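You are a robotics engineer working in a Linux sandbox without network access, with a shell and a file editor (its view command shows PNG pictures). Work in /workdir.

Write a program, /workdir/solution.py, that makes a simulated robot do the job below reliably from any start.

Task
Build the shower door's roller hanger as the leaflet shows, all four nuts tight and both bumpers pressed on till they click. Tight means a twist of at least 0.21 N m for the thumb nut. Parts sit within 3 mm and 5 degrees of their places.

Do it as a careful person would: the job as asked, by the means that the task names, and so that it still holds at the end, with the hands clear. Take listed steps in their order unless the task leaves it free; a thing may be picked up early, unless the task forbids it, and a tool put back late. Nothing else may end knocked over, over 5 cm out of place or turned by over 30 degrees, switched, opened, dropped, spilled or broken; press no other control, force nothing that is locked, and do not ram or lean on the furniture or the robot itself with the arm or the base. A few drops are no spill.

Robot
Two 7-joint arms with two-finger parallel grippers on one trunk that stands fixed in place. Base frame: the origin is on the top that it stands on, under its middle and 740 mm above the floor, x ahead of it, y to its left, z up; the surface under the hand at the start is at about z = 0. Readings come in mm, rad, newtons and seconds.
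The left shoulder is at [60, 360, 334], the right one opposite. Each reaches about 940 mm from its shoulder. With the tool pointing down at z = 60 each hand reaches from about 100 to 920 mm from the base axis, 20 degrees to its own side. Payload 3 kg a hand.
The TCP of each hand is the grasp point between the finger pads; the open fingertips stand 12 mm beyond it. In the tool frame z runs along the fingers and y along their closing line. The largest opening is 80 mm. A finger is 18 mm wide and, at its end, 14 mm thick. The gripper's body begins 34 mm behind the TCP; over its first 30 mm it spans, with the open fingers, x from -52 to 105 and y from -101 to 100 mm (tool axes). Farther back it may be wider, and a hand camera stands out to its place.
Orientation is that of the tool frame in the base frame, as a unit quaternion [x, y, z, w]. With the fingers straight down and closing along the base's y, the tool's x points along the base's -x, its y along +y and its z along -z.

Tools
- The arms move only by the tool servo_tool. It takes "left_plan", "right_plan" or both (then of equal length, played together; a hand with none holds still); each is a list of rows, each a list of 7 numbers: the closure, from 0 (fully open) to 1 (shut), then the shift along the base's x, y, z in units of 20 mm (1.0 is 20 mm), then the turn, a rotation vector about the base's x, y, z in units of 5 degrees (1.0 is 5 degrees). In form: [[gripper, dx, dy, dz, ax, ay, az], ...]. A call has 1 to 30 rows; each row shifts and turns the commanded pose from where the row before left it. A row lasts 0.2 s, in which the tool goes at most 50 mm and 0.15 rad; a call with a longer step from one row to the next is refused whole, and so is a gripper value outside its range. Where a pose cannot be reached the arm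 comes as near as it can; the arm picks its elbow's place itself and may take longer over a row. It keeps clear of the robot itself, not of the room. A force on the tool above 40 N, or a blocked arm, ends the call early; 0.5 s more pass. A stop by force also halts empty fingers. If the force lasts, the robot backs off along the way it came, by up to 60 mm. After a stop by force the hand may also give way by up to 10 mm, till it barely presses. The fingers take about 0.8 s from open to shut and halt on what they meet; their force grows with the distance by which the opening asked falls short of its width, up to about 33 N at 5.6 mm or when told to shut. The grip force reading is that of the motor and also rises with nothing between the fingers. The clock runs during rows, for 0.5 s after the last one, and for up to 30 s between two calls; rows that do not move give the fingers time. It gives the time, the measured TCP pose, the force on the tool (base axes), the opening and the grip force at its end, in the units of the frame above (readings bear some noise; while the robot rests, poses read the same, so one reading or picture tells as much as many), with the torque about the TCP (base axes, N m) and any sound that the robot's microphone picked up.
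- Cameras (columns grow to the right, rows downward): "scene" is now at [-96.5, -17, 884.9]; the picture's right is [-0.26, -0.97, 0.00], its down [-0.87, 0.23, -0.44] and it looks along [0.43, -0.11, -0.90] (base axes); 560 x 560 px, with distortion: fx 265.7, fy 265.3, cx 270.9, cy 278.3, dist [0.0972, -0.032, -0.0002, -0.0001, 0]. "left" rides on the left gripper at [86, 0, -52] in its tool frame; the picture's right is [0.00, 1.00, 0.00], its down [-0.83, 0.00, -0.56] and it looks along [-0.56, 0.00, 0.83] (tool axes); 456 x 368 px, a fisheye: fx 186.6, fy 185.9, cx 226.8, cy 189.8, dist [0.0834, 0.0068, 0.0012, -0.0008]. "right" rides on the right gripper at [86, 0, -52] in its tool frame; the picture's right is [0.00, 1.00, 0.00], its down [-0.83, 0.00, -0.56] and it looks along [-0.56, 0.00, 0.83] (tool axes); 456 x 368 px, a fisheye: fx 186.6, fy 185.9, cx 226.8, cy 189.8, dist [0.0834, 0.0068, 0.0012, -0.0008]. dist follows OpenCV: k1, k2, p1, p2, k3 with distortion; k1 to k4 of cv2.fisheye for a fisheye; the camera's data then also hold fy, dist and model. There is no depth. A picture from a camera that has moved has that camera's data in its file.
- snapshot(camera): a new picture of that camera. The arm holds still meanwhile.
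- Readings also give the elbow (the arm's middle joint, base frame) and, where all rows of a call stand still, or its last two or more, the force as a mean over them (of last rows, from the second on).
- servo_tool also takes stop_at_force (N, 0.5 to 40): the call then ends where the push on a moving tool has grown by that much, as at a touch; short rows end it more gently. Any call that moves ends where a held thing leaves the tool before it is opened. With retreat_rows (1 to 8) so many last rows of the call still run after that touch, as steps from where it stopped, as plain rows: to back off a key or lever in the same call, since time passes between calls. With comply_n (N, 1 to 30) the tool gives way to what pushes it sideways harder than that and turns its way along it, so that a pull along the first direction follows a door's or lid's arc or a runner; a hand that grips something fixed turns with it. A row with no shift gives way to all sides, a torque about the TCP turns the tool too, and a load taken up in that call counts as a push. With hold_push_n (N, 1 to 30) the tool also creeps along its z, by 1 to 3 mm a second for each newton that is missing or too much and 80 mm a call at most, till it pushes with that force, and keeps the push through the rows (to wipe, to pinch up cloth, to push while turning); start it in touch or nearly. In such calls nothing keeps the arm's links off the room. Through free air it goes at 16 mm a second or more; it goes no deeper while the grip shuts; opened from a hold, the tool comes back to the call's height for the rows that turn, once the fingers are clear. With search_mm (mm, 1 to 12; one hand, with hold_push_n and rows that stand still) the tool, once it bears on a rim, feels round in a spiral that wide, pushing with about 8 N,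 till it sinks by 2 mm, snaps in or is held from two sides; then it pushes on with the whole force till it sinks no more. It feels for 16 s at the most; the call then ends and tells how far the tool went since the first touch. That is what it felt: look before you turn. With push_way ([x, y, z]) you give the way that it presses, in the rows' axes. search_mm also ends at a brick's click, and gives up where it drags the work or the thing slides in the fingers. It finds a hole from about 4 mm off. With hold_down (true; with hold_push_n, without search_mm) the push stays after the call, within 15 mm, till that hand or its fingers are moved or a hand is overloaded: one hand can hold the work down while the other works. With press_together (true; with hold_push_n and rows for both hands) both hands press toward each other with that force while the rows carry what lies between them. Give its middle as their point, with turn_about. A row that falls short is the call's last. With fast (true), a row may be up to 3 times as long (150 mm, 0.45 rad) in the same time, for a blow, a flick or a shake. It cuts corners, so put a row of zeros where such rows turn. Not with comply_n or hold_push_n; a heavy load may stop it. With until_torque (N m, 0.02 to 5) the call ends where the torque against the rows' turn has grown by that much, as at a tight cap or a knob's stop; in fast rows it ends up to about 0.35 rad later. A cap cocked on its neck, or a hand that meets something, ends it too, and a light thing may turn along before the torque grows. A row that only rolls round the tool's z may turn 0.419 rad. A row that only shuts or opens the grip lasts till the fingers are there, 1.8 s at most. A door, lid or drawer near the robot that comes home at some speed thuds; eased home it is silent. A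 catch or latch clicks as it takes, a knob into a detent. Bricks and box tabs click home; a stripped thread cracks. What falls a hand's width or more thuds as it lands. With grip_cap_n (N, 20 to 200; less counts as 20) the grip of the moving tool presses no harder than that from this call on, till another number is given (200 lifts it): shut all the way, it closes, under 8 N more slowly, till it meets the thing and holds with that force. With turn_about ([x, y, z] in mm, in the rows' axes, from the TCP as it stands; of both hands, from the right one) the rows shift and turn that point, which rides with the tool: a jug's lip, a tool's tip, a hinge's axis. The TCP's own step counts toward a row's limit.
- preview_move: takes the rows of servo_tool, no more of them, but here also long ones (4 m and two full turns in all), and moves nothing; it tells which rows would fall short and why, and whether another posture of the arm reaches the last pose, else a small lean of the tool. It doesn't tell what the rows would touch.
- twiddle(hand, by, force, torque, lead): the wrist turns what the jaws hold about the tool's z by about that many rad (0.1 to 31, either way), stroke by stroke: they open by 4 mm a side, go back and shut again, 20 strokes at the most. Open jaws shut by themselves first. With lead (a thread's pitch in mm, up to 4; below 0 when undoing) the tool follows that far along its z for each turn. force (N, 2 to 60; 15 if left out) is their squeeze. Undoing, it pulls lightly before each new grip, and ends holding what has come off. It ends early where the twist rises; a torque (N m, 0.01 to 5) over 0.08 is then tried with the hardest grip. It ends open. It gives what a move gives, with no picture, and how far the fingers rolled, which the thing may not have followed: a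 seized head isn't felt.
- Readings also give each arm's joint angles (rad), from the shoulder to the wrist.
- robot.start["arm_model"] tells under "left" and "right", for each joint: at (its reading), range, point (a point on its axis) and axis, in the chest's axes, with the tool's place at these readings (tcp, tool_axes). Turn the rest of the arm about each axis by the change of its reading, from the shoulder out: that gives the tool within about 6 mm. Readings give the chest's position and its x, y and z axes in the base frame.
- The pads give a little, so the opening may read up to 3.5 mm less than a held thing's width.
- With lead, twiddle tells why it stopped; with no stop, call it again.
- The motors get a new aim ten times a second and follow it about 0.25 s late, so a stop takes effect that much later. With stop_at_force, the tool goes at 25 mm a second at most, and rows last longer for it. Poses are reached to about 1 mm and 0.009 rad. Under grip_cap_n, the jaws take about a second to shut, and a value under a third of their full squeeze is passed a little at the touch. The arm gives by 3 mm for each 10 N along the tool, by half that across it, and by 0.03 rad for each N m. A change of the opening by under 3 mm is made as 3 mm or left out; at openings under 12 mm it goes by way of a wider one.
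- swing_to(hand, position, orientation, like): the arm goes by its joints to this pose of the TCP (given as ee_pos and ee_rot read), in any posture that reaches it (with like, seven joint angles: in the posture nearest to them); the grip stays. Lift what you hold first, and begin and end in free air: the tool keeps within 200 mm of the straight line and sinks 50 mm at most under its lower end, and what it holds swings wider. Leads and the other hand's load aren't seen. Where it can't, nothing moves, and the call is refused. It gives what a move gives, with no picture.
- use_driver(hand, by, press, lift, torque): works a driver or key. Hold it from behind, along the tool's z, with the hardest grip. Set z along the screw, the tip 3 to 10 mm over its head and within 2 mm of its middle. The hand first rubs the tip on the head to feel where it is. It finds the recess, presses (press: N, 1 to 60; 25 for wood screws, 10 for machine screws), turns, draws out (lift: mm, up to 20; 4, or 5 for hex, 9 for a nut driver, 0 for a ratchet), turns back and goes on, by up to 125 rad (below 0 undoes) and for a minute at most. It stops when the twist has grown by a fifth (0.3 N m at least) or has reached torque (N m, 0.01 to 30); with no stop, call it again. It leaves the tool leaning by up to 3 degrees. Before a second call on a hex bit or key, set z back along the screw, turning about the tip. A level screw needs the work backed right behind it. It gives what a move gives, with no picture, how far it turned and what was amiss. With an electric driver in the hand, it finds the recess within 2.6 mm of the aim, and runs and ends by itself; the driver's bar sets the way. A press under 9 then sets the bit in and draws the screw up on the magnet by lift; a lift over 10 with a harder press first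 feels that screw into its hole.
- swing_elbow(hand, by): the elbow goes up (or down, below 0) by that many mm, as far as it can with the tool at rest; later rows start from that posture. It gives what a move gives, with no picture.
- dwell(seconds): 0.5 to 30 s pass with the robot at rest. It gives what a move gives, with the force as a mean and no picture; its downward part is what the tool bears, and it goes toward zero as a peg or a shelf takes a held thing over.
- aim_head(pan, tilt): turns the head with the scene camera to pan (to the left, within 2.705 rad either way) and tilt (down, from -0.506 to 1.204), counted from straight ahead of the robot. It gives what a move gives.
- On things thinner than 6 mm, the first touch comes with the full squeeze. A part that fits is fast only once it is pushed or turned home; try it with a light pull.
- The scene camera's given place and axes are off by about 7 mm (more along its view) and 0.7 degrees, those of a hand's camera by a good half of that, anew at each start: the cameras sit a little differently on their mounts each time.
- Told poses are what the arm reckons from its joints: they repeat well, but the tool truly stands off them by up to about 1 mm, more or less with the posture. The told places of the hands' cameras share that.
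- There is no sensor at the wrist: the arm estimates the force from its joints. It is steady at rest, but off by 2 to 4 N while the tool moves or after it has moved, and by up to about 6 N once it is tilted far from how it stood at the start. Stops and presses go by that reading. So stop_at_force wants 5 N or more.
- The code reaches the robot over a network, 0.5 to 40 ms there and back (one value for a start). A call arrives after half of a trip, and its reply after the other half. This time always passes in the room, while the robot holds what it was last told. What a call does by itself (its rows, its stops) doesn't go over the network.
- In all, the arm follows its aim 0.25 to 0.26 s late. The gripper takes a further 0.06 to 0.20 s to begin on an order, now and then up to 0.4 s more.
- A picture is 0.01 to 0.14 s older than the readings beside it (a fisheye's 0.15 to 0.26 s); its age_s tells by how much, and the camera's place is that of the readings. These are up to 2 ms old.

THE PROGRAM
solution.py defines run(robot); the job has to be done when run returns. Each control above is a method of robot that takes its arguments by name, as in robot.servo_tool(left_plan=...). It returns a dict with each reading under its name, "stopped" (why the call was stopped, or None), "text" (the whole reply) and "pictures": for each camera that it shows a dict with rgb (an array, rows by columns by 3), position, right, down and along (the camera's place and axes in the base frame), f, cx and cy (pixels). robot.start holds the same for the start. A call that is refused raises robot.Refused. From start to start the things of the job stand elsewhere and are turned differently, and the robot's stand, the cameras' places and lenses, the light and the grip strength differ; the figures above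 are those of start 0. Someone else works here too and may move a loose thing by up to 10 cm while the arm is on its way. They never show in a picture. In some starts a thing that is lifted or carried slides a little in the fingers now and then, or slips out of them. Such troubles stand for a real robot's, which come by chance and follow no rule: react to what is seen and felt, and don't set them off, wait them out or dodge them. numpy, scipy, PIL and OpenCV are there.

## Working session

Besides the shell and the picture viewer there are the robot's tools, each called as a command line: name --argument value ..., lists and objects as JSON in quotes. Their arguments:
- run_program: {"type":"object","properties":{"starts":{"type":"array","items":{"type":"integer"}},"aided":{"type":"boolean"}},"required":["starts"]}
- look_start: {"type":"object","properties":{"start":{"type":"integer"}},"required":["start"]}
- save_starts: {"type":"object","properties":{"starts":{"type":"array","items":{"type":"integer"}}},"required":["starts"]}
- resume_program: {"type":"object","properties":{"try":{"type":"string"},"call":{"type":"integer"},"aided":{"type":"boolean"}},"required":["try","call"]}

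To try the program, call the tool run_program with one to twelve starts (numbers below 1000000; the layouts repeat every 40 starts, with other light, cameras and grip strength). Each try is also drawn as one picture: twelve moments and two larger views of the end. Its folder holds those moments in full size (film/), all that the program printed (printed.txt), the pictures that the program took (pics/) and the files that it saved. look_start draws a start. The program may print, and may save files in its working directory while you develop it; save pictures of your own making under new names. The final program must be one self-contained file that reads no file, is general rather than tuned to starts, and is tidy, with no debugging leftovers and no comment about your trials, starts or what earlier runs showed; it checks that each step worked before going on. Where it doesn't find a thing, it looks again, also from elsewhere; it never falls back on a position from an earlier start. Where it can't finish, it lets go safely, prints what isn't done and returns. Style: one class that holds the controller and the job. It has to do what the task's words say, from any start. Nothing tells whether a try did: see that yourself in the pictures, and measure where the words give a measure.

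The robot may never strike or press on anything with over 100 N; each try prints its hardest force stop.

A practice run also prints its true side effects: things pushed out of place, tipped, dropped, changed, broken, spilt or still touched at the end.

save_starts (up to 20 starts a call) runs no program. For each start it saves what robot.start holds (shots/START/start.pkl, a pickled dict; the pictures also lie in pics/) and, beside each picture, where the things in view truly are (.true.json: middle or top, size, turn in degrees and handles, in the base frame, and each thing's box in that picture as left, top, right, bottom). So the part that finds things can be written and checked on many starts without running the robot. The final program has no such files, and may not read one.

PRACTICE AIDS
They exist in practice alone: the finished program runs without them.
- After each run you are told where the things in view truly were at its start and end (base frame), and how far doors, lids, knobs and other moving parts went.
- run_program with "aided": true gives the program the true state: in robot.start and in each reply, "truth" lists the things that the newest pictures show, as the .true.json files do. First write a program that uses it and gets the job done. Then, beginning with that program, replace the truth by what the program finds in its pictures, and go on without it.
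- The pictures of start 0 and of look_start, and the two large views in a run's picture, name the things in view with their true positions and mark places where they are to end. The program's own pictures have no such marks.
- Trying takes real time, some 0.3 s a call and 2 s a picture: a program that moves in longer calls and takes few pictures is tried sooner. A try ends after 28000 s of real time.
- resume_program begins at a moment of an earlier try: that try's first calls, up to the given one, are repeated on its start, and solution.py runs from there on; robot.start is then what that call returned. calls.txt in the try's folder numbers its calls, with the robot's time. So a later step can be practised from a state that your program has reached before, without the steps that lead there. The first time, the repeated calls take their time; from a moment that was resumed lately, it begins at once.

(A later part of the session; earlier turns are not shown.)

View /workdir/tmp/a.png

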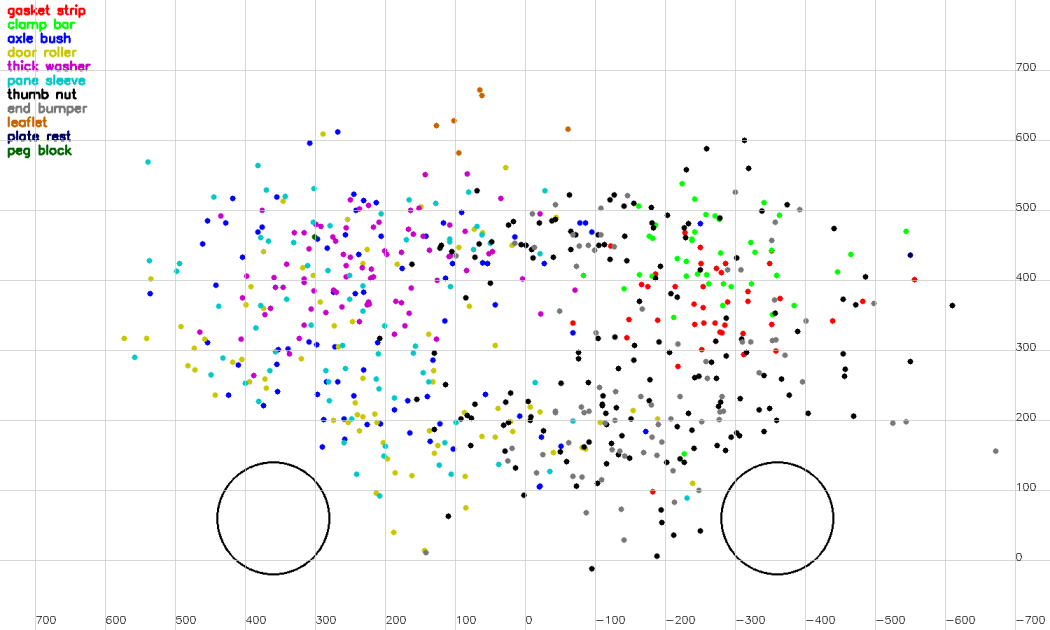

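```bash
cd /workdir; cat > base.py <<'E'
import numpy as np, cv2, pickle
from scipy.spatial.transform import Rotation as Rot
DOWN = Rot.from_quat([0, 1, 0, 0])
def pose(yaw=0, pitch=0):
    return Rot.from_euler('z', yaw, degrees=True) * Rot.from_euler('y', pitch, degrees=True) * DOWN
class B:
    def __init__(s, robot):
        s.r = robot; s.st = dict(robot.start); s.g = {'left': 0., 'right': 0.}; s.n = 0
    def up(s, r):
        s.st.update(r); s.last = r; return r
    def p(s, h): return np.array(s.st[h + '_ee_pos'], float)
    def R(s, h): return Rot.from_quat(s.st[h + '_ee_rot'])
    def rows(s, h, p, R=None, step=40, g=None, n=None):
        d = np.array(p, float) - s.p(h)
        w = (R * s.R(h).inv()).as_rotvec() if R is not None else np.zeros(3)
        n = n or int(max(1, np.ceil(np.linalg.norm(d) / step), np.ceil(np.linalg.norm(w) / .14)))
        if g is not None: s.g[h] = g
        return [[s.g[h], *(d / n / 20), *(np.degrees(w) / n / 5)] for _ in range(n)]
    def servo(s, h, rows, **k):
        for i in range(0, len(rows), 30):
            r = s.up(s.r.servo_tool(**{h + '_plan': [[float(v) for v in x] for x in rows[i:i + 30]]}, **k))
            if r['stopped']: break
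        return r
    def go(s, h, p, R=None, step=40, g=None, **k):
        r = s.servo(h, s.rows(h, p, R, step, g), **k)
        print('go', h, np.round(p, 1), '->', s.p(h), 'err', np.round(s.p(h) - p, 1), 'rot', None if R is None else round(np.degrees((R * s.R(h).inv()).magnitude()), 2), r['stopped'], 't', r['t'], 'F', r[h + '_wrist_force'])
        return r
    def snap(s, c, name=None):
        r = s.up(s.r.snapshot(camera=c))
        if name:
            pickle.dump({k: v for k, v in r.items()}, open(name + '.pkl', 'wb'))
        return r
E
cat > ex1.py <<'E'
def run(robot):
    b = B(robot)
    print(robot.start.get('truth'))
    r = b.go('left', [450, 150, 300], pose())
    print(r['text']); print(r.keys())
    b.go('right', [400, -400, 300], pose())
    for i, (x, z) in enumerate([(500, 150), (560, 230), (610, 300)]):
        for j, y in enumerate([230, 130, 30, -70] if i % 2 == 0 else [-70, 30, 130, 230]):
            b.go('left', [x - 10, y, z - 40], pose(0, -20))
            r = b.snap('left', f'leaf{i}_{y}')
    print(r['text'])
    b.go('left', [400, 0, 200], pose())
    b.snap('left', 'p0')
    b.go('left', [330, -20, 100], pose())
    b.snap('left', 'p1')
    b.go('left', [330, 60, 50], pose())
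    b.snap('left', 'p2')
    b.go('left', [330, -110, 50], pose())
    b.snap('left', 'p3')
    b.go('left', [330, -20, 120], pose())
    b.go('left', [330, -20, 120], pose(0, 34))
    r = b.snap('left', 'p4')
    print(r.get('truth'))
    b.go('left', [400, 300, 250], pose())
    b.snap('scene', 's')
E
cat base.py ex1.py > solution.py
```

```text
(no output)
```

run_program --starts '[0]' --aided true

```text
start 0: the program ran to its end; ended at 33 s after 39 calls; force stops 0; side effects: none; picture: runs/004_start0/film.png
truly, at the start (base frame, mm): gasket strip middle [325.0, -281.0, 14.0], turned -91.0 degrees; clamp bar middle [395.0, -283.0, 15.0], turned -91.0 degrees; axle bush middle [465.0, 257.0, 10.0], turned -117.0 degrees; door roller middle [423.0, 183.0, 8.0], turned 113.0 degrees; thick washer middle [435.0, 107.0, 21.0], turned -84.0 degrees; pane sleeve middle [414.0, 282.0, 5.0], turned 167.0 degrees; axle bush middle [237.0, 57.0, 10.0], turned -16.0 degrees; door roller middle [197.0, -107.0, 8.0], turned 2.0 degrees; thick washer middle [441.0, 47.0, 21.0], turned -84.0 degrees; pane sleeve middle [268.0, 146.0, 5.0], turned -109.0 degrees; thumb nut middle [327.0, -389.0, 6.0], turned 104.0 degrees; thumb nut middle [465.0, -104.0, 6.0], turned -98.0 degrees; end bumper middle [201.0, -277.0, 9.0], turned 81.0 degrees; thumb nut middle [206.0, -469.0, 6.0], turned 0.0 degrees; thumb nut middle [110.0, -103.0, 6.0], turned -27.0 degrees; end bumper middle [234.0, -221.0, 9.0], turned 51.0 degrees
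truly, at the end (base frame, mm): gasket strip middle [325.0, -281.0, 14.0], turned -91.0 degrees; clamp bar middle [395.0, -283.0, 15.0], turned -91.0 degrees; axle bush middle [465.0, 257.0, 10.0], turned -117.0 degrees; door roller middle [423.0, 183.0, 8.0], turned 113.0 degrees; thick washer middle [435.0, 107.0, 21.0], turned -84.0 degrees; pane sleeve middle [414.0, 282.0, 5.0], turned 167.0 degrees; axle bush middle [237.0, 57.0, 10.0], turned -16.0 degrees; door roller middle [197.0, -107.0, 8.0], turned 2.0 degrees; thick washer middle [441.0, 47.0, 21.0], turned -84.0 degrees; pane sleeve middle [268.0, 146.0, 5.0], turned -109.0 degrees; thumb nut middle [327.0, -389.0, 6.0], turned 104.0 degrees; thumb nut middle [465.0, -104.0, 6.0], turned -98.0 degrees; end bumper middle [201.0, -277.0, 9.0], turned 81.0 degrees; thumb nut middle [206.0, -469.0, 6.0], turned 0.0 degrees; thumb nut middle [110.0, -103.0, 6.0], turned -27.0 degrees; end bumper middle [234.0, -221.0, 9.0], turned 51.0 degrees
]
go left [330 -20 120] -> [330.9 -19.7 119.2] err [ 0.9  0.3 -0.8] rot 0.0 None t 29.5 F [-3.1, 0.4, 0.2]
go left [330 -20 120] -> [329.6 -20.  121.4] err [-0.4  0.   1.4] rot 0.35 None t 31.0 F [-1.4, 1.3, -1.9]
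[{'name': 'gasket strip', 'centre': [325.0, -281.0, 14.0], 'size': [140.0, 32.0, 4.0], 'yaw': -91.0, 'tilt': 0, 'foot_top_z': [12.0, 16.0]}, {'name': 'clamp bar', 'centre': [395.0, -283.0, 15.0], 'size': [140.0, 32.0, 6.0], 'yaw': -91.0, 'tilt': 0, 'foot_top_z': [12.0, 18.0]}, {'name': 'axle bush', 'centre': [465.0, 257.0, 10.0], 'size': [22.0, 22.0, 20.0], 'yaw': -117.0, 'tilt': 0, 'foot_top_z': [0.0, 20.0]}, {'name': 'door roller', 'centre': [423.0, 183.0, 8.0], 'size': [50.0, 50.0, 16.0], 'yaw': 113.0, 'tilt': 0, 'foot_top_z': [0.0, 16.0]}, {'name': 'thick washer', 'centre': [435.0, 107.0, 21.0], 'size': [27.0, 27.0, 5.0], 'yaw': -84.0, 'tilt': 0, 'foot_top_z': [18.0, 23.0]}, {'name': 'pane sleeve', 'centre': [414.0, 282.0, 5.0], 'size': [18.0, 18.0, 10.0], 'yaw': 167.0, 'tilt': 0, 'foot_top_z': [0.0, 10.0]}, {'name': 'axle bush', 'centre': [237.0, 57.0, 10.0], 'size': [22.0, 22.0, 20.0], 'yaw': -16.0, 'tilt': 0, 'foot_top_z': [0.0, 20.0]}, {'name': 'door roller', 'centre': [197.0, -107.0, 8.0], 'size': [50.0, 50.0, 16.0], 'yaw': 2.0, 'tilt': 0, 'foot_top_z': [0.0, 16.0]}, {'name': 'thick washer', 'centre': [441.0, 47.0, 21.0], 'size': [27.0, 27.0, 5.0], 'yaw': -84.0, 'tilt': 0, 'foot_top_z': [18.0, 23.0]}, {'name': 'pane sleeve', 'centre': [268.0, 146.0, 5.0], 'size': [18.0, 18.0, 10.0], 'yaw': -109.0, 'tilt': 0, 'foot_top_z': [0.0, 10.0]}, {'name': 'thumb nut', 'centre': [327.0, -389.0, 6.0], 'size': [28.0, 28.0, 12.0], 'yaw': 104.0, 'tilt': 0, 'foot_top_z': [0.0, 12.0]}, {'name': 'thumb nut', 'centre': [465.0, -104.0, 6.0], 'size': [28.0, 28.0, 12.0], 'yaw': -98.0, 'tilt': 0, 'foot_top_z': [0.0, 12.0]}, {'name': 'end bumper', 'centre': [201.0, -277.0, 9.0], 'size': [18.0, 18.0, 22.0], 'yaw': 81.0, 'tilt': 93, 'foot_top_z': [-1.0, 19.0]}, {'name': 'thumb nut', 'centre':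 [206.0, -469.0, 6.0], 'size': [28.0, 28.0, 12.0], 'yaw': 0.0, 'tilt': 0, 'foot_top_z': [0.0, 12.0]}, {'name': 'thumb nut', 'centre': [110.0, -103.0, 6.0], 'size': [28.0, 28.0, 12.0], 'yaw': -27.0, 'tilt': 0, 'foot_top_z': [0.0, 12.0]}, {'name': 'end bumper', 'centre': [234.0, -221.0, 9.0], 'size': [18.0, 18.0, 22.0], 'yaw': 51.0, 'tilt': 93, 'foot_top_z': [-1.0, 19.0]}]
go left [400 300 250] -> [399.  300.6 249.5] err [-1.   0.6 -0.5] rot 0.53 None t 33.3 F [-2.5, -1.5, 1.0]
```

```bash
cd /workdir; ls runs/004_start0 runs/004_start0/pics | head -80; cut -c1-400 runs/004_start0/printed.txt; head -5 runs/004_start0/calls.txt | cut -c1-300
```

```text
runs/004_start0:
calls.txt
film
film.png
leaf0_-70.pkl
leaf0_130.pkl
leaf0_230.pkl
leaf0_30.pkl
leaf1_-70.pkl
leaf1_130.pkl
leaf1_230.pkl
leaf1_30.pkl
leaf2_-70.pkl
leaf2_130.pkl
leaf2_230.pkl
leaf2_30.pkl
p0.pkl
p1.pkl
p2.pkl
p3.pkl
p4.pkl
pics
printed.txt
s.pkl
solution.py

runs/004_start0/pics:
000_left.json
000_left.png
000_right.json
000_right.png
000_scene.json
000_scene.png
005_left.json
005_left.png
007_left.json
007_left.png
009_left.json
009_left.png
011_left.json
011_left.png
014_left.json
014_left.png
016_left.json
016_left.png
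018_left.json
018_left.png
020_left.json
020_left.png
023_left.json
023_left.png
025_left.json
025_left.png
027_left.json
027_left.png
029_left.json
029_left.png
032_left.json
032_left.png
034_left.json
034_left.png
036_left.json
036_left.png
038_left.json
038_left.png
042_left.json
042_left.png
044_scene.json
044_scene.png
[{'name': 'gasket strip', 'centre': [325.0, -281.0, 14.0], 'size': [140.0, 32.0, 4.0], 'yaw': -91.0, 'tilt': 0, 'foot_top_z': [12.0, 16.0]}, {'name': 'clamp bar', 'centre': [395.0, -283.0, 15.0], 'size': [140.0, 32.0, 6.0], 'yaw': -91.0, 'tilt': 0, 'foot_top_z': [12.0, 18.0]}, {'name': 'axle bush', 'centre': [465.0, 257.0, 10.0], 'size': [22.0, 22.0, 20.0], 'yaw': -117.0, 'tilt': 0, 'foot_top_z': 
go left [450 150 300] -> [450.5 149.8 300.7] err [ 0.5 -0.2  0.7] rot 0.0 None t 2.5 F [-0.5, 1.0, -0.8]
t: 2.5
left_ee_pos: [450.5, 149.8, 300.7]
left_ee_rot: [0.0, 1.0, 0.0, 0.0]
left_wrist_force: [-0.5, 1.0, -0.8]
left_ft_torque: [-0.02, -0.07, -0.01]
left_gripper_width: 80.0
left_grasp_force: 0.2
left_joint angles: [0.326, -0.278, 0.162, 2.456, 0.054, 0.962, 0.452]
left_elbow: [48.0, 350.0, 660.0]
right_ee_pos: [476.9, -296.2, 261.2]
right_ee_rot: [0.0, 1.0, 0.0, 0.0]
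right_wrist_force: [0.6, -0.3, -0.6]
right_ft_torque: [0.02, 0.06, 0.07]
right_gripper_width: 80.0
right_grasp_force: 0.1
right_joint angles: [0.073, -0.283, 0.079, 2.576, 0.028, 0.848, 0.129]
right_elbow: [50.1, -354.1, 659.8]
left joints allow a turn about the tool's z of: [4.189, -1.745]
chest position: [-0.0, 0.0, 334.0]
chest axes: [[1.0, 0.0, 0.0], [0.0, 1.0, 0.0], [0.0, 0.0, 1.0]]
head pan, tilt: [-0.262, 1.114]
dict_keys(['stopped', 'text', 't', 'left_ee_pos', 'left_ee_rot', 'left_wrist_force', 'left_ft_torque', 'left_gripper_width', 'left_grasp_force', 'left_joint angles', 'left_elbow', 'right_ee_pos', 'right_ee_rot', 'right_wrist_force', 'right_ft_torque', 'right_gripper_width', 'right_grasp_force', 'right_joint angles', 'right_elbow', "left joints allow a turn about the tool's z of", 'chest position',
go right [ 400 -400  300] -> [ 399.5 -399.7  299.5] err [-0.5  0.3 -0.5] rot 0.28 None t 3.8 F [0.7, 1.1, -2.4]
go left [490 230 110] -> [489.3 231.1 109.5] err [-0.7  1.1 -0.5] rot 0.24 None t 6.4 F [-0.7, 1.8, 1.6]
go left [490 130 110] -> [489.9 129.9 110. ] err [-0.1 -0.1  0. ] rot 0.32 None t 8.3 F [0.2, 0.9, 0.6]
go left [490  30 110] -> [490.2  30.1 110.8] err [0.2 0.1 0.8] rot 0.34 None t 9.4 F [-0.9, 0.5, -0.2]
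go left [490 -70 110] -> [489.8 -70.  109.5] err [-0.2  0.  -0.5] rot 0.18 None t 10.5 F [-1.6, 2.1, 1.2]
go left [550 -70 190] -> [549.9 -69.6 189.9] err [-0.1  0.4 -0.1] rot 0.14 None t 11.6 F [-1.6, 0.3, -0.7]
go left [550  30 190] -> [550.3  30.4 190.3] err [0.3 0.4 0.3] rot 0.43 None t 12.7 F [-1.4, 0.5, 0.8]
go left [550 130 190] -> [549.5 127.8 189.7] err [-0.5 -2.2 -0.3] rot 0.33 None t 14.6 F [-1.7, 1.9, -1.2]
go left [550 230 190] -> [550.  229.8 189.4] err [ 0.  -0.2 -0.6] rot 0.27 None t 15.7 F [-0.8, -0.1, 2.2]
go left [600 230 260] -> [600.8 231.6 260.6] err [0.8 1.6 0.6] rot 0.24 None t 17.6 F [-2.0, 0.2, 0.8]
go left [600 130 260] -> [599.7 129.6 259.6] err [-0.3 -0.4 -0.4] rot 0.37 None t 18.7 F [-1.9, 1.3, 0.6]
go left [600  30 260] -> [600.   29.6 260.3] err [ 0.  -0.4  0.3] rot 0.23 None t 19.8 F [-0.3, 0.0, 1.2]
go left [600 -70 260] -> [599.7 -69.  259.9] err [-0.3  1.  -0.1] rot 0.14 None t 21.7 F [-1.0, 1.2, 0.6]
taken
go left [400   0 200] -> [399.9  -0.8 199.8] err [-0.1 -0.8 -0.2] rot 0.34 None t 24.2 F [0.4, 1.8, 0.7]
go left [330 -20 100] -> [329.5 -20.   99.6] err [-0.5  0.  -0.4] rot 0.32 None t 25.5 F [-3.1, 1.8, 0.8]
go left [330  60  50] -> [329.9  60.1  50.3] err [-0.1  0.1  0.3] rot 0.34 None t 26.6 F [-1.3, -0.3, 0.3]
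go left [ 330 -110   50] -> [ 329.9 -110.3   49.8] err [-0.1 -0.3 -0.2] rot 0.23 None t 28.3 F [-0.5, 1.6, -0.5]
go left [330 -20 120] -> [330.9 -19.7 119.2] err [ 0.9  0.3 -0.8] rot 0.0 None t 29.5 F [-3.1, 0.4, 0.2]
go left [330 -20 120] -> [329.6 -20.  121.4] err [-0.4  0.   1.4] rot 0.35 None t 31.0 F [-1.4, 1.3, -1.9]
[{'name': 'gasket strip', 'centre': [325.0, -281.0, 14.0], 'size': [140.0, 32.0, 4.0], 'yaw': -91.0, 'tilt': 0, 'foot_top_z': [12.0, 16.0]}, {'name': 'clamp bar', 'centre': [395.0, -283.0, 15.0], 'size': [140.0, 32.0, 6.0], 'yaw': -91.0, 'tilt': 0, 'foot_top_z': [12.0, 18.0]}, {'name': 'axle bush', 'centre': [465.0, 257.0, 10.0], 'size': [22.0, 22.0, 20.0], 'yaw': -117.0, 'tilt': 0, 'foot_top_z': 
go left [400 300 250] -> [399.  300.6 249.5] err [-1.   0.6 -0.5] rot 0.53 None t 33.3 F [-2.5, -1.5, 1.0]
1 2.5 s servo_tool
2 3.8 s servo_tool
3 6.4 s servo_tool
4 6.4 s snapshot
5 8.3 s servo_tool
```

```bash
cd /workdir; cat > cam.py <<'E'
import numpy as np, cv2, json, pickle
def project(c, P):
    P=np.asarray(P,float); d=P-np.asarray(c['position'])
    x=d@np.asarray(c['right']); y=d@np.asarray(c['down']); z=d@np.asarray(c['along'])
    k=c['dist']
    if c['model']=='fisheye':
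        r=np.hypot(x,y); th=np.arctan2(r,z); t2=th*th
        td=th*(1+t2*(k[0]+t2*(k[1]+t2*(k[2]+t2*k[3]))))
        s=td/np.maximum(r,1e-9); u=x*s; v=y*s
    else:
        z=np.maximum(z,1e-3); a=x/z;b=y/z; r2=a*a+b*b; s=1+r2*(k[0]+r2*(k[1]+r2*k[4]))
        u=a*s+2*k[2]*a*b+k[3]*(r2+2*a*a); v=b*s+k[2]*(r2+2*b*b)+2*k[3]*a*b
    return np.stack([c['cx']+c['f']*u,c['cy']+c['fy']*v],-1)
def plane(c,o,ex,ey,w,h,res):
    u,v=np.meshgrid((np.arange(int(w/res))+.5)*res-w/2,(np.arange(int(h/res))+.5)*res-h/2)
    P=np.asarray(o,float)+u[...,None]*np.asarray(ex,float)+v[...,None]*np.asarray(ey,float)
    m=project(c,P).astype(np.float32)
    return cv2.remap(c['rgb'],m[...,0],m[...,1],cv2.INTER_CUBIC)
def load(f):
    c=json.load(open(f.replace('.png','.json'))); c['rgb']=cv2.imread(f)[...,::-1].copy(); return c
def save(f,im): cv2.imwrite(f,np.ascontiguousarray(im[...,::-1]))
E
python3 -c "
from cam import *
ims=[cv2.rotate(cv2.imread(f'runs/004_start0/pics/{n:03d}_left.png'),cv2.ROTATE_180) for n in [23,25,27,20,18,16,5,7,9]]
cv2.imwrite('tmp/a.png',np.vstack([np.hstack(ims[i*3:i*3+3]) for i in range(3)]))
"
```

```text
(no output)
```

View /workdir/tmp/a.png

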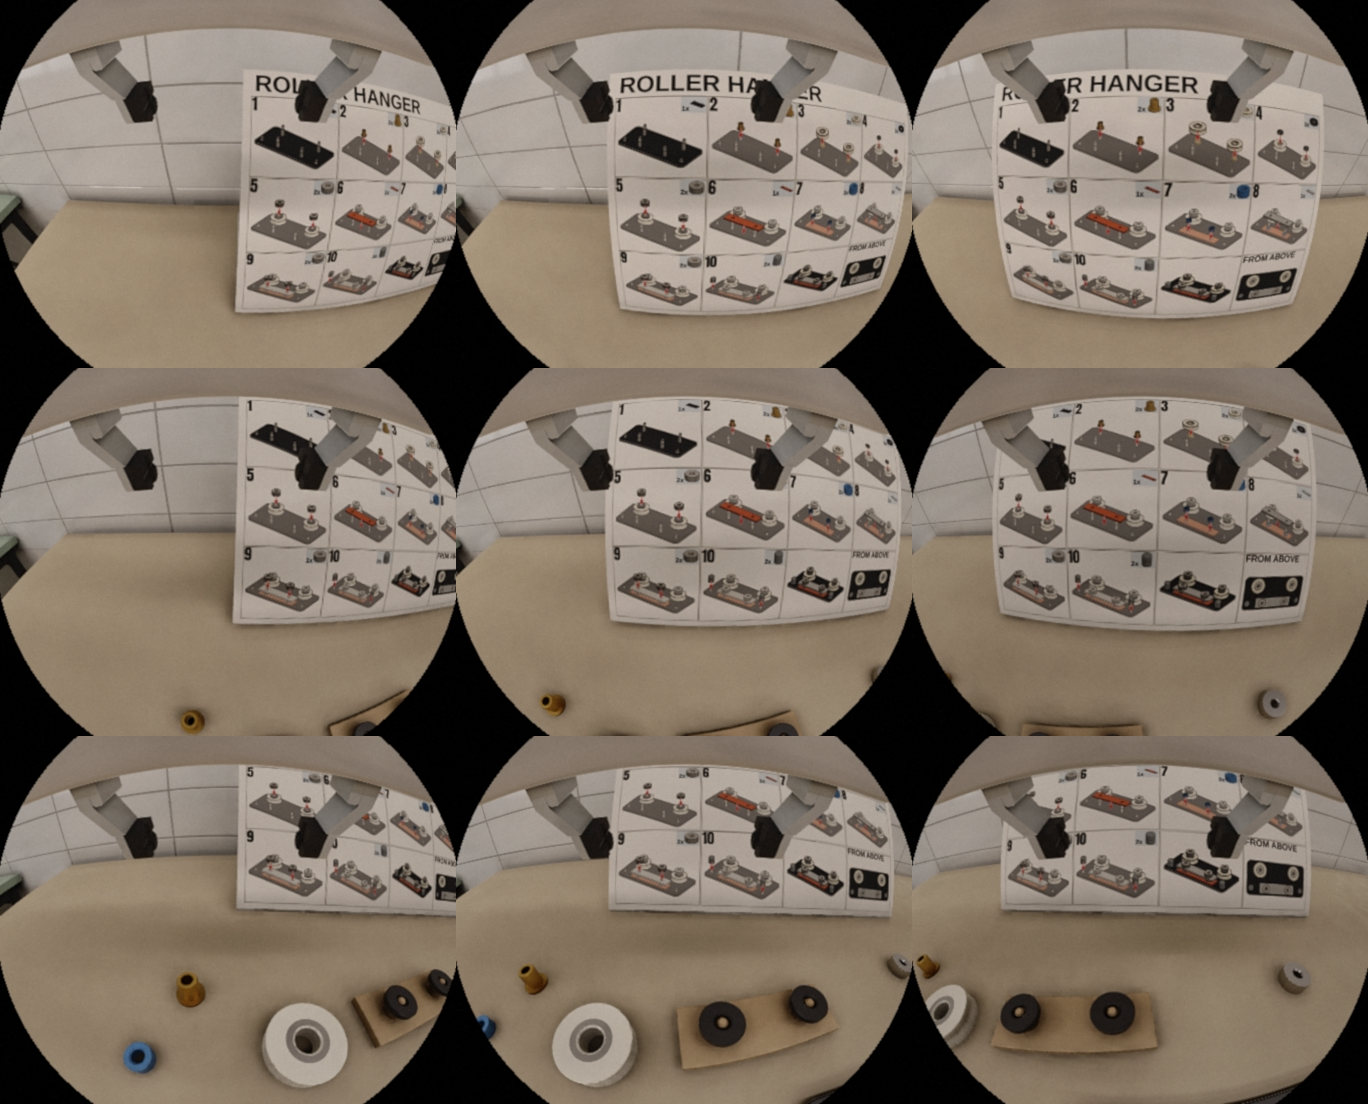

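```bash
cd /workdir; python3 -c "
from cam import *
ims=[cv2.resize(cv2.rotate(cv2.imread(f'runs/004_start0/pics/{n:03d}_left.png'),cv2.ROTATE_180),None,fx=1.5,fy=1.5,interpolation=cv2.INTER_CUBIC) for n in [34,42,36,38]]
cv2.imwrite('tmp/a.png',np.vstack([np.hstack(ims[i*2:i*2+2]) for i in range(2)]))
r=pickle.load(open('runs/004_start0/leaf1_30.pkl','rb'));print([t for t in r['truth'] if t['name'] in ('leaflet',)], set(t['name'] for t in r['truth']))
import glob
for f in glob.glob('runs/004_start0/*.pkl'):
    r=pickle.load(open(f,'rb'))
    for t in r['truth']:
        if t['name'] in ('leaflet','peg block','plate rest') or 'plate' in t['name']: print(f,t)
"
```

```text
[] {'pane sleeve', 'axle bush', 'thick washer', 'door roller', 'thumb nut', 'clamp bar', 'gasket strip', 'end bumper'}
```

View /workdir/tmp/a.png

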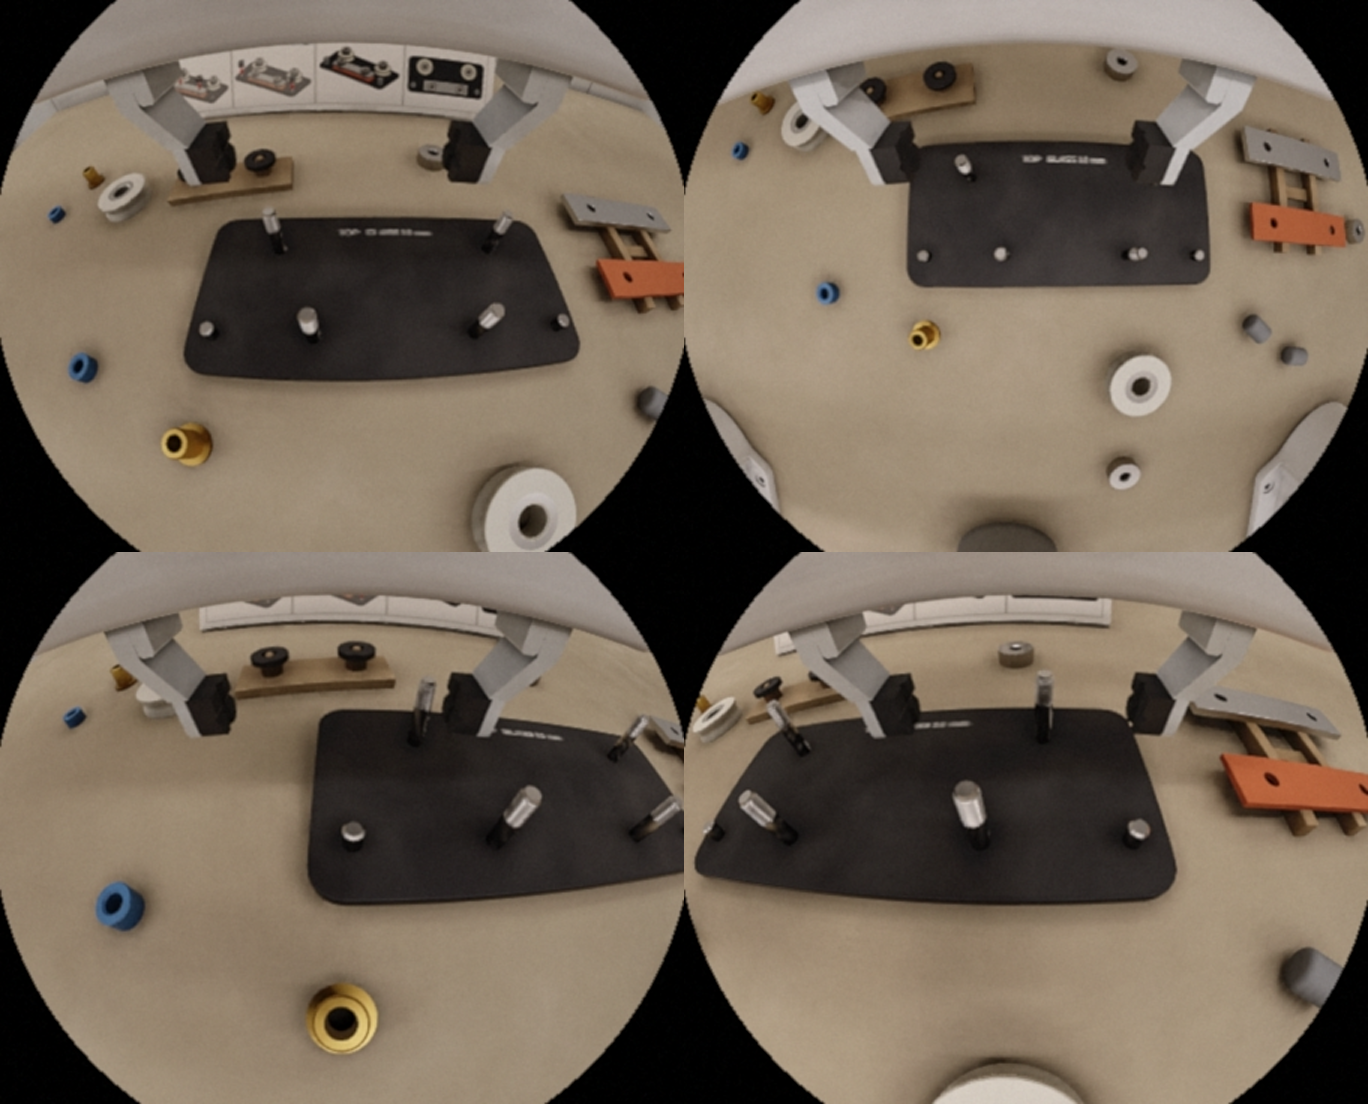

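```bash
cd /workdir; cat >> cam.py <<'E'
from scipy.optimize import least_squares
def tri(obs,x0):
    r=least_squares(lambda P: np.concatenate([project(c,P)-np.array(uv) for c,uv in obs]),np.array(x0,float))
    return r.x.round(1), np.abs(r.fun).max().round(1)
E
python3 -c "
from cam import *
L=lambda n: load(f'runs/004_start0/pics/{n:03d}_left.png')
f=lambda x,y:(455-x%456,367-y%368)
print('TL',tri([(L(27),f(997,87)),(L(25),f(612,73)),(L(23),f(243,69))],[700,200,250]))
print('BL',tri([(L(27),f(1010,297)),(L(25),f(620,309)),(L(23),f(236,312)),(L(16),f(1001,613))],[600,200,0]))
print('BR',tri([(L(27),f(1294,305)),(L(16),f(1301,619)),(L(9),f(1308,915)),(L(7),f(891,916))],[600,-200,0]))
"
```

```text
TL (array([726.2, 215.1, 265.9]), np.float64(2.4))
BL (array([569.4, 219.7,  10.8]), np.float64(1.3))
BR (array([ 553.2, -198.5,    8.9]), np.float64(2.4))
```

```bash
cd /workdir; cat > ex2.py <<'E'
def run(robot):
    b = B(robot)
    BL=np.array([569.4,219.7,10.8]); BR=np.array([553.2,-198.5,8.9]); TL=np.array([726.2,215.1,265.9])
    ex=(BR-BL)/np.linalg.norm(BR-BL); ey=TL-BL; ey-=ex*(ex@ey); ey/=np.linalg.norm(ey); n=np.cross(ex,ey)
    print(n)
    b.go('right', [400, -500, 300], pose())
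    b.go('left', [450, 150, 300], pose())
    R=Rot.from_matrix(np.stack([-ey, np.cross(-n,-ey), -n],1))
    R=Rot.from_rotvec(-ex*np.radians(15))*R
    print(R.as_matrix())
    for i,v in enumerate([222,137,52]):
        for j in (range(4) if i%2==0 else range(3,-1,-1)):
            c=BL+ex*(58+j*101)+ey*v
            cam=c+n*(95 if i<2 else 105)
            if i==2: cam=cam+ey*25
            b.go('left', cam-R.apply([86,0,-52]), R)
            b.snap('left', f'leaf{i}{j}')
    b.go('left', [450, 150, 300], R)
E
cat base.py ex2.py > solution.py; python3 -c "
from base import *
BL=np.array([569.4,219.7,10.8]); BR=np.array([553.2,-198.5,8.9]); TL=np.array([726.2,215.1,265.9])
ex=(BR-BL)/np.linalg.norm(BR-BL); ey=TL-BL; ey-=ex*(ex@ey); ey/=np.linalg.norm(ey); n=np.cross(ex,ey)
R=Rot.from_matrix(np.stack([-ey, np.cross(-n,-ey), -n],1))
R=Rot.from_rotvec(-ex*np.radians(15))*R
print(n,R.as_matrix(), R.apply([-.56,0,.83]))
for p in ([0,0,12],[-52,0,-34],[105,0,-34]): print((R.apply(np.array(p)-[86,0,-52]))@n+95)
"
```

```text
[-0.85128829  0.03059694  0.52380537] [[-0.72576819  0.03870802  0.68684949]
 [ 0.03123668  0.99924025 -0.02330644]
 [-0.68722981  0.00453983 -0.7264259 ]] [ 0.97651526 -0.03683689 -0.2180848 ]
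10.922309238682857
41.896306902648924
82.53089698374467
```

run_program --starts '[0]'

```text
start 0: the program ran to its end; ended at 21 s after 27 calls; force stops 0; side effects: none; picture: runs/005_start0/film.png
truly, at the start (base frame, mm): gasket strip middle [325.0, -281.0, 14.0], turned -91.0 degrees; clamp bar middle [395.0, -283.0, 15.0], turned -91.0 degrees; axle bush middle [465.0, 257.0, 10.0], turned -117.0 degrees; door roller middle [423.0, 183.0, 8.0], turned 113.0 degrees; thick washer middle [435.0, 107.0, 21.0], turned -84.0 degrees; pane sleeve middle [414.0, 282.0, 5.0], turned 167.0 degrees; axle bush middle [237.0, 57.0, 10.0], turned -16.0 degrees; door roller middle [197.0, -107.0, 8.0], turned 2.0 degrees; thick washer middle [441.0, 47.0, 21.0], turned -84.0 degrees; pane sleeve middle [268.0, 146.0, 5.0], turned -109.0 degrees; thumb nut middle [327.0, -389.0, 6.0], turned 104.0 degrees; thumb nut middle [465.0, -104.0, 6.0], turned -98.0 degrees; end bumper middle [201.0, -277.0, 9.0], turned 81.0 degrees; thumb nut middle [206.0, -469.0, 6.0], turned 0.0 degrees; thumb nut middle [110.0, -103.0, 6.0], turned -27.0 degrees; end bumper middle [234.0, -221.0, 9.0], turned 51.0 degrees
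truly, at the end (base frame, mm): gasket strip middle [325.0, -281.0, 14.0], turned -91.0 degrees; clamp bar middle [395.0, -283.0, 15.0], turned -91.0 degrees; axle bush middle [465.0, 257.0, 10.0], turned -117.0 degrees; door roller middle [423.0, 183.0, 8.0], turned 113.0 degrees; thick washer middle [435.0, 107.0, 21.0], turned -84.0 degrees; pane sleeve middle [414.0, 282.0, 5.0], turned 167.0 degrees; axle bush middle [237.0, 57.0, 10.0], turned -16.0 degrees; door roller middle [197.0, -107.0, 8.0], turned 2.0 degrees; thick washer middle [441.0, 47.0, 21.0], turned -84.0 degrees; pane sleeve middle [268.0, 146.0, 5.0], turned -109.0 degrees; thumb nut middle [327.0, -389.0, 6.0], turned 104.0 degrees; thumb nut middle [465.0, -104.0, 6.0], turned -98.0 degrees; end bumper middle [201.0, -277.0, 9.0], turned 81.0 degrees; thumb nut middle [206.0, -469.0, 6.0], turned 0.0 degrees; thumb nut middle [110.0, -103.0, 6.0], turned -27.0 degrees; end bumper middle [234.0, -221.0, 9.0], turned 51.0 degrees
[-0.85128829  0.03059694  0.52380537]
go right [ 400 -500  300] -> [ 399.5 -500.7  299.8] err [-0.5 -0.7 -0.2] rot 0.28 None t 1.7 F [0.3, 0.7, -2.4]
go left [450 150 300] -> [450.  150.5 299.6] err [ 0.   0.5 -0.4] rot 0.16 None t 3.6 F [-0.2, -0.1, 0.2]
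[[-0.72576819  0.03870802  0.68684949]
 [ 0.03123668  0.99924025 -0.02330644]
 [-0.68722981  0.00453983 -0.7264259 ]]
go left [700.6 155.4 270.7] -> [699.8 154.5 271.6] err [-0.8 -0.9  0.9] rot 0.24 None t 5.5 F [-0.8, -0.3, 4.0]
go left [696.7  54.5 270.3] -> [697.3  55.4 269.9] err [ 0.6  0.9 -0.4] rot 0.39 None t 6.6 F [-1.0, 1.7, 3.2]
go left [692.8 -46.5 269.8] -> [693.  -46.7 269.8] err [ 0.2 -0.2 -0. ] rot 0.43 None t 7.7 F [0.0, 2.0, 2.7]
go left [ 688.9 -147.4  269.4] -> [ 688.9 -147.5  269.7] err [ 0.  -0.1  0.3] rot 0.3 None t 8.8 F [-1.0, 3.0, 0.9]
go left [ 644.4 -145.3  197. ] -> [ 644.2 -145.7  197.8] err [-0.2 -0.4  0.8] rot 0.54 None t 10.0 F [1.3, 2.4, 2.3]
go left [648.3 -44.4 197.4] -> [648.4 -45.1 197.3] err [ 0.1 -0.7 -0.1] rot 0.58 None t 11.1 F [-0.4, 0.6, 2.9]
go left [652.2  56.5 197.9] -> [652.4  57.6 197.2] err [ 0.2  1.1 -0.7] rot 0.55 None t 12.3 F [-2.2, -0.5, 4.7]
go left [656.1 157.4 198.3] -> [655.9 157.5 199. ] err [-0.2  0.1  0.7] rot 0.29 None t 13.4 F [-0.1, -0.7, 1.9]
go left [616.2 159.2 152.5] -> [616.4 159.  152.6] err [ 0.2 -0.2  0.1] rot 0.42 None t 14.7 F [-1.5, 2.7, 1.6]
go left [612.3  58.3 152. ] -> [612.5  58.3 151.6] err [ 0.2  0.  -0.4] rot 0.32 None t 15.8 F [-1.6, 2.5, 3.2]
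go left [608.4 -42.6 151.5] -> [607.9 -43.5 151.4] err [-0.5 -0.9 -0.1] rot 0.28 None t 16.9 F [-1.0, 0.3, 3.4]
go left [ 604.5 -143.6  151.1] -> [ 604.7 -142.4  150.9] err [ 0.2  1.2 -0.2] rot 0.33 None t 18.1 F [-0.2, 1.9, 2.3]
go left [450 150 300] -> [449.3 148.4 299.8] err [-0.7 -1.6 -0.2] rot 0.31 None t 20.6 F [-0.1, 0.7, 3.3]
```

```bash
cd /workdir; python3 -c "
from cam import *
BL=np.array([569.4,219.7,10.8]); BR=np.array([553.2,-198.5,8.9]); TL=np.array([726.2,215.1,265.9])
ex=(BR-BL)/np.linalg.norm(BR-BL); ey=TL-BL; ey-=ex*(ex@ey); ey/=np.linalg.norm(ey); n=np.cross(ex,ey)
rows=[]
for i,v in enumerate([222,137,52]):
    row=[]
    for j in range(4):
        c=pickle.load(open(f'runs/005_start0/leaf{i}{j}.pkl','rb'))['pictures']['left']
        row.append(plane(c,BL+ex*(58+j*101)+ey*v,ex,-ey,110,95,.25))
    rows.append(np.hstack(row))
save('tmp/a.png',np.vstack(rows))
"
```

```text
(no output)
```

View /workdir/tmp/a.png

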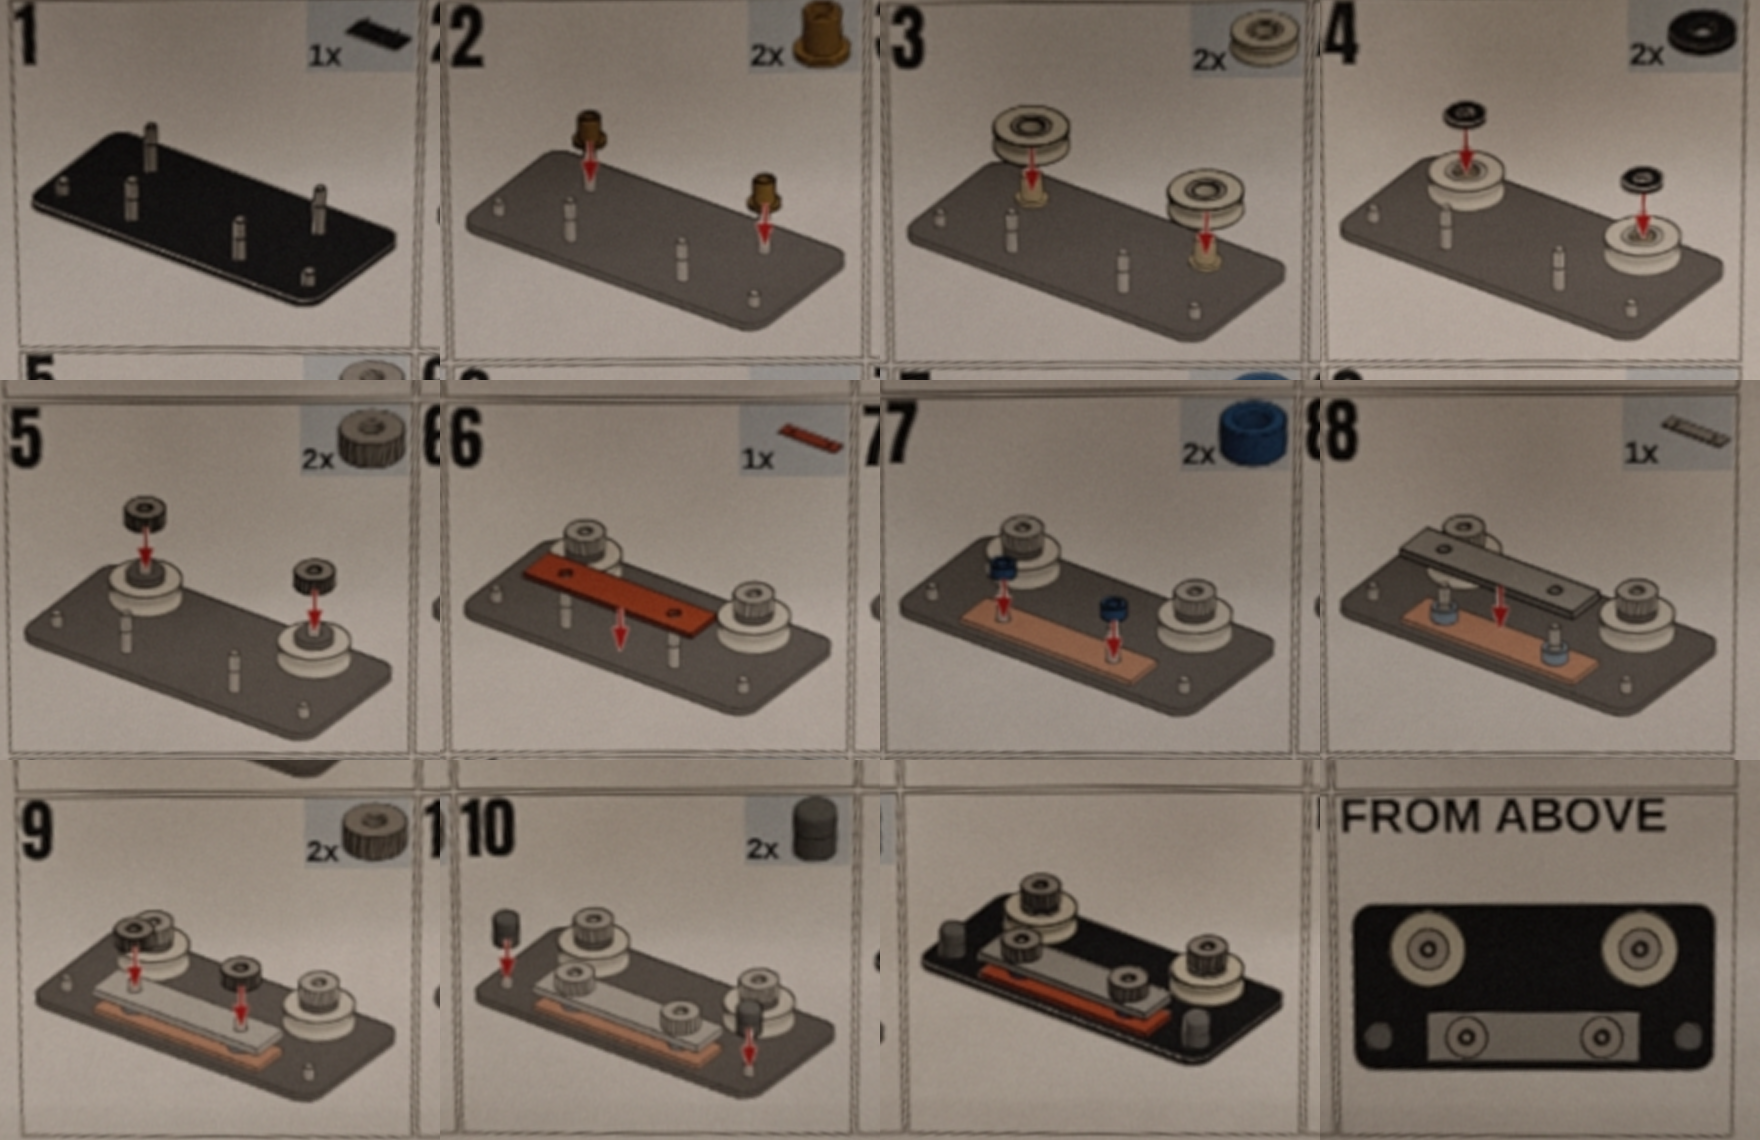

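```bash
cd /workdir; ls runs/005_start0/film; python3 -c "
import cv2,glob
f=sorted(glob.glob('runs/005_start0/film/*'))
im=cv2.imread(f[-3]);print(im.shape, cv2.imread('runs/005_start0/film.png').shape)"
```

```text
00_0s.png
01_0s.png
02_5s.png
03_5s.png
04_5s.png
05_11s.png
06_11s.png
07_17s.png
08_17s.png
09_17s.png
10_21s.png
11_21s.png
(400, 640, 3) (1000, 1280, 3)
```

View /workdir/runs/004_start0/film.png

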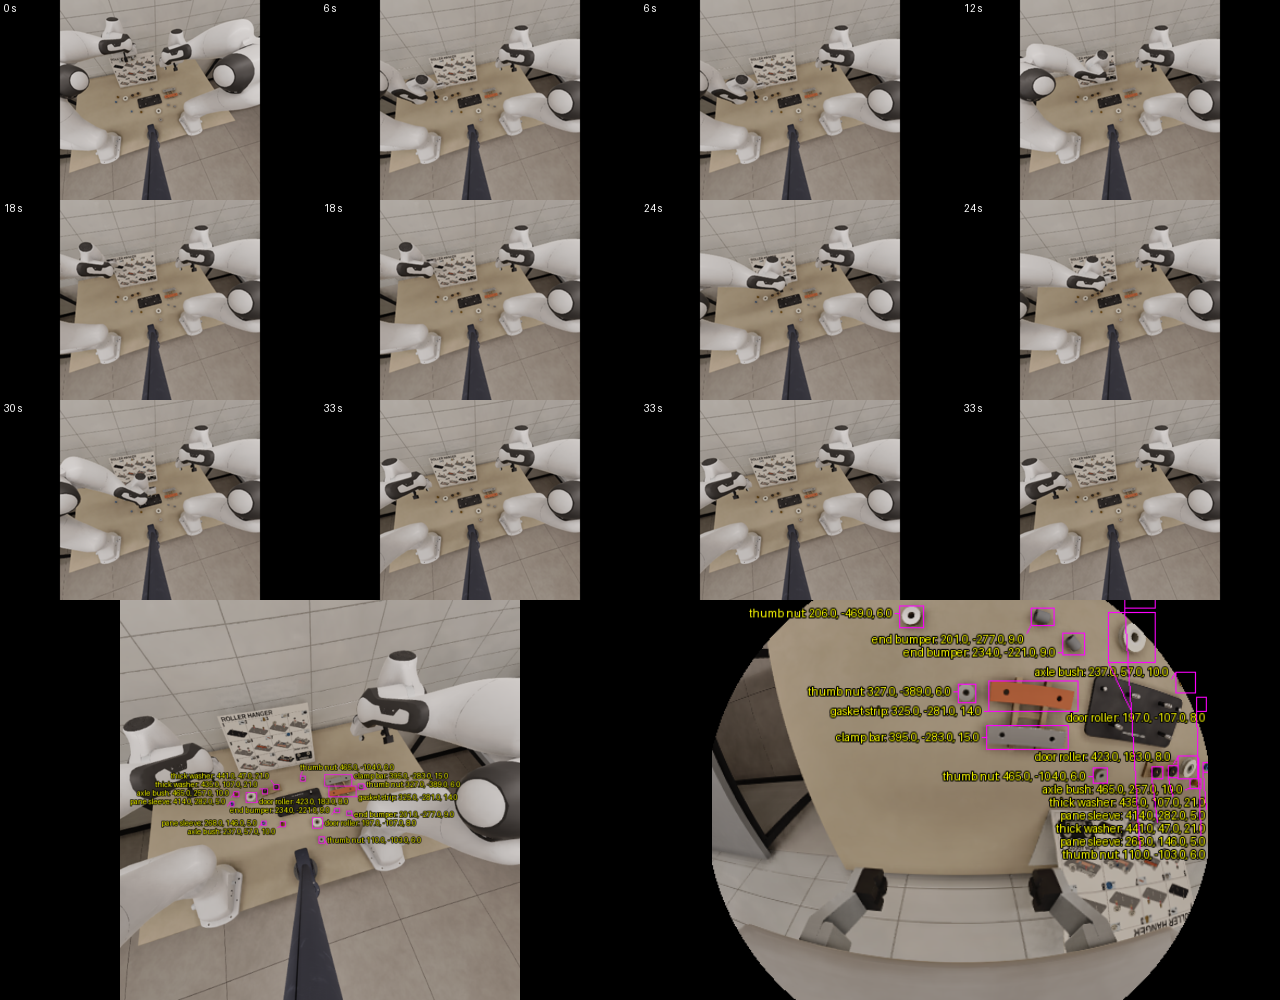

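```bash
cd /workdir; cat > ex3.py <<'E'
def run(robot):
    b = B(robot)
    b.go('right', [400, -450, 300], pose())
    b.go('left', [400, 50, 250], pose())
    b.go('right', [380, -220, 250], pose(90,-56))
    b.snap('right','hand_side')
    b.go('left', [400, 50, 250], pose(90), g=.75)
    b.snap('right','hand_front')
    b.go('left', [400, 50, 250], pose(0), g=0)
    b.go('right', [400, -450, 300], pose())
    b.go('left', [330, 200, 100], pose())
    def step(d,n=1,**k):
        p=b.p('left'); r=b.servo('left',[[0,*(np.array(d)/20/n),0,0,0]]*n,**k); print(d,'->',(b.p('left')-p).round(1),b.p('left'),r['left_ee_rot'],r['left_wrist_force'],r['t'])
    for d in [(0,0,0),(0,0,0),(.3,0,0),(.3,0,0),(.3,0,0),(.3,0,0),(-.5,0,0),(-.5,0,0),(-.5,0,0),(0,.5,0),(0,.5,0),(0,-.5,0),(0,-.5,0),(0,0,-1),(0,0,-1),(0,0,-10),(0,0,0),(0,0,10),(0,0,-10)]: step(d)
    step((0,0,-20),10); step((0,0,20),10); step((0,0,0),5)
    print(b.last['text'])
    # plate from around
    for i,(p,R) in enumerate([([330,-20,110],pose(0)),([330,-20,110],pose(60)),([330,-20,110],pose(-60)),([330,-20,110],pose(-120)),([330,-20,110],pose(-60)),([380,50,55],pose(0)),([380,-90,55],pose(0)),([310,-65,55],pose(0)),([310,25,55],pose(0))]):
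        b.go('left',p,R); b.snap('left',f'plate{i}')
    b.go('left',[310,25,70],pose())
    for i,p in enumerate([(237,57,35),(268,146,25),(423,183,35),(435,107,40)]):
        b.go('left',[p[0],p[1],70],pose()); b.go('left',p,pose()); b.snap('left',f'part{i}a')
        b.go('left',[p[0]+70,p[1],60],pose()); b.snap('left',f'part{i}b')
    b.go('left', [400, 400, 250], pose())
    for i,(p,y) in enumerate([((234,-221,25),51),((234,-221,25),141),((234,-221,25),231-360),((327,-389,30),0),((325,-281,40),0),((395,-283,40),0)]):
        b.go('right',[p[0],p[1],80],pose(y)); b.go('right',p,pose(y)); b.snap('right',f'rpart{i}a')
        b.go('right',np.array([p[0],p[1],60])+pose(y).apply([-60,0,0]),pose(y)); b.snap('right',f'rpart{i}b')
        print(b.st['right_joint angles'])
E
cat base.py ex3.py > solution.py
```

```text
(no output)
```

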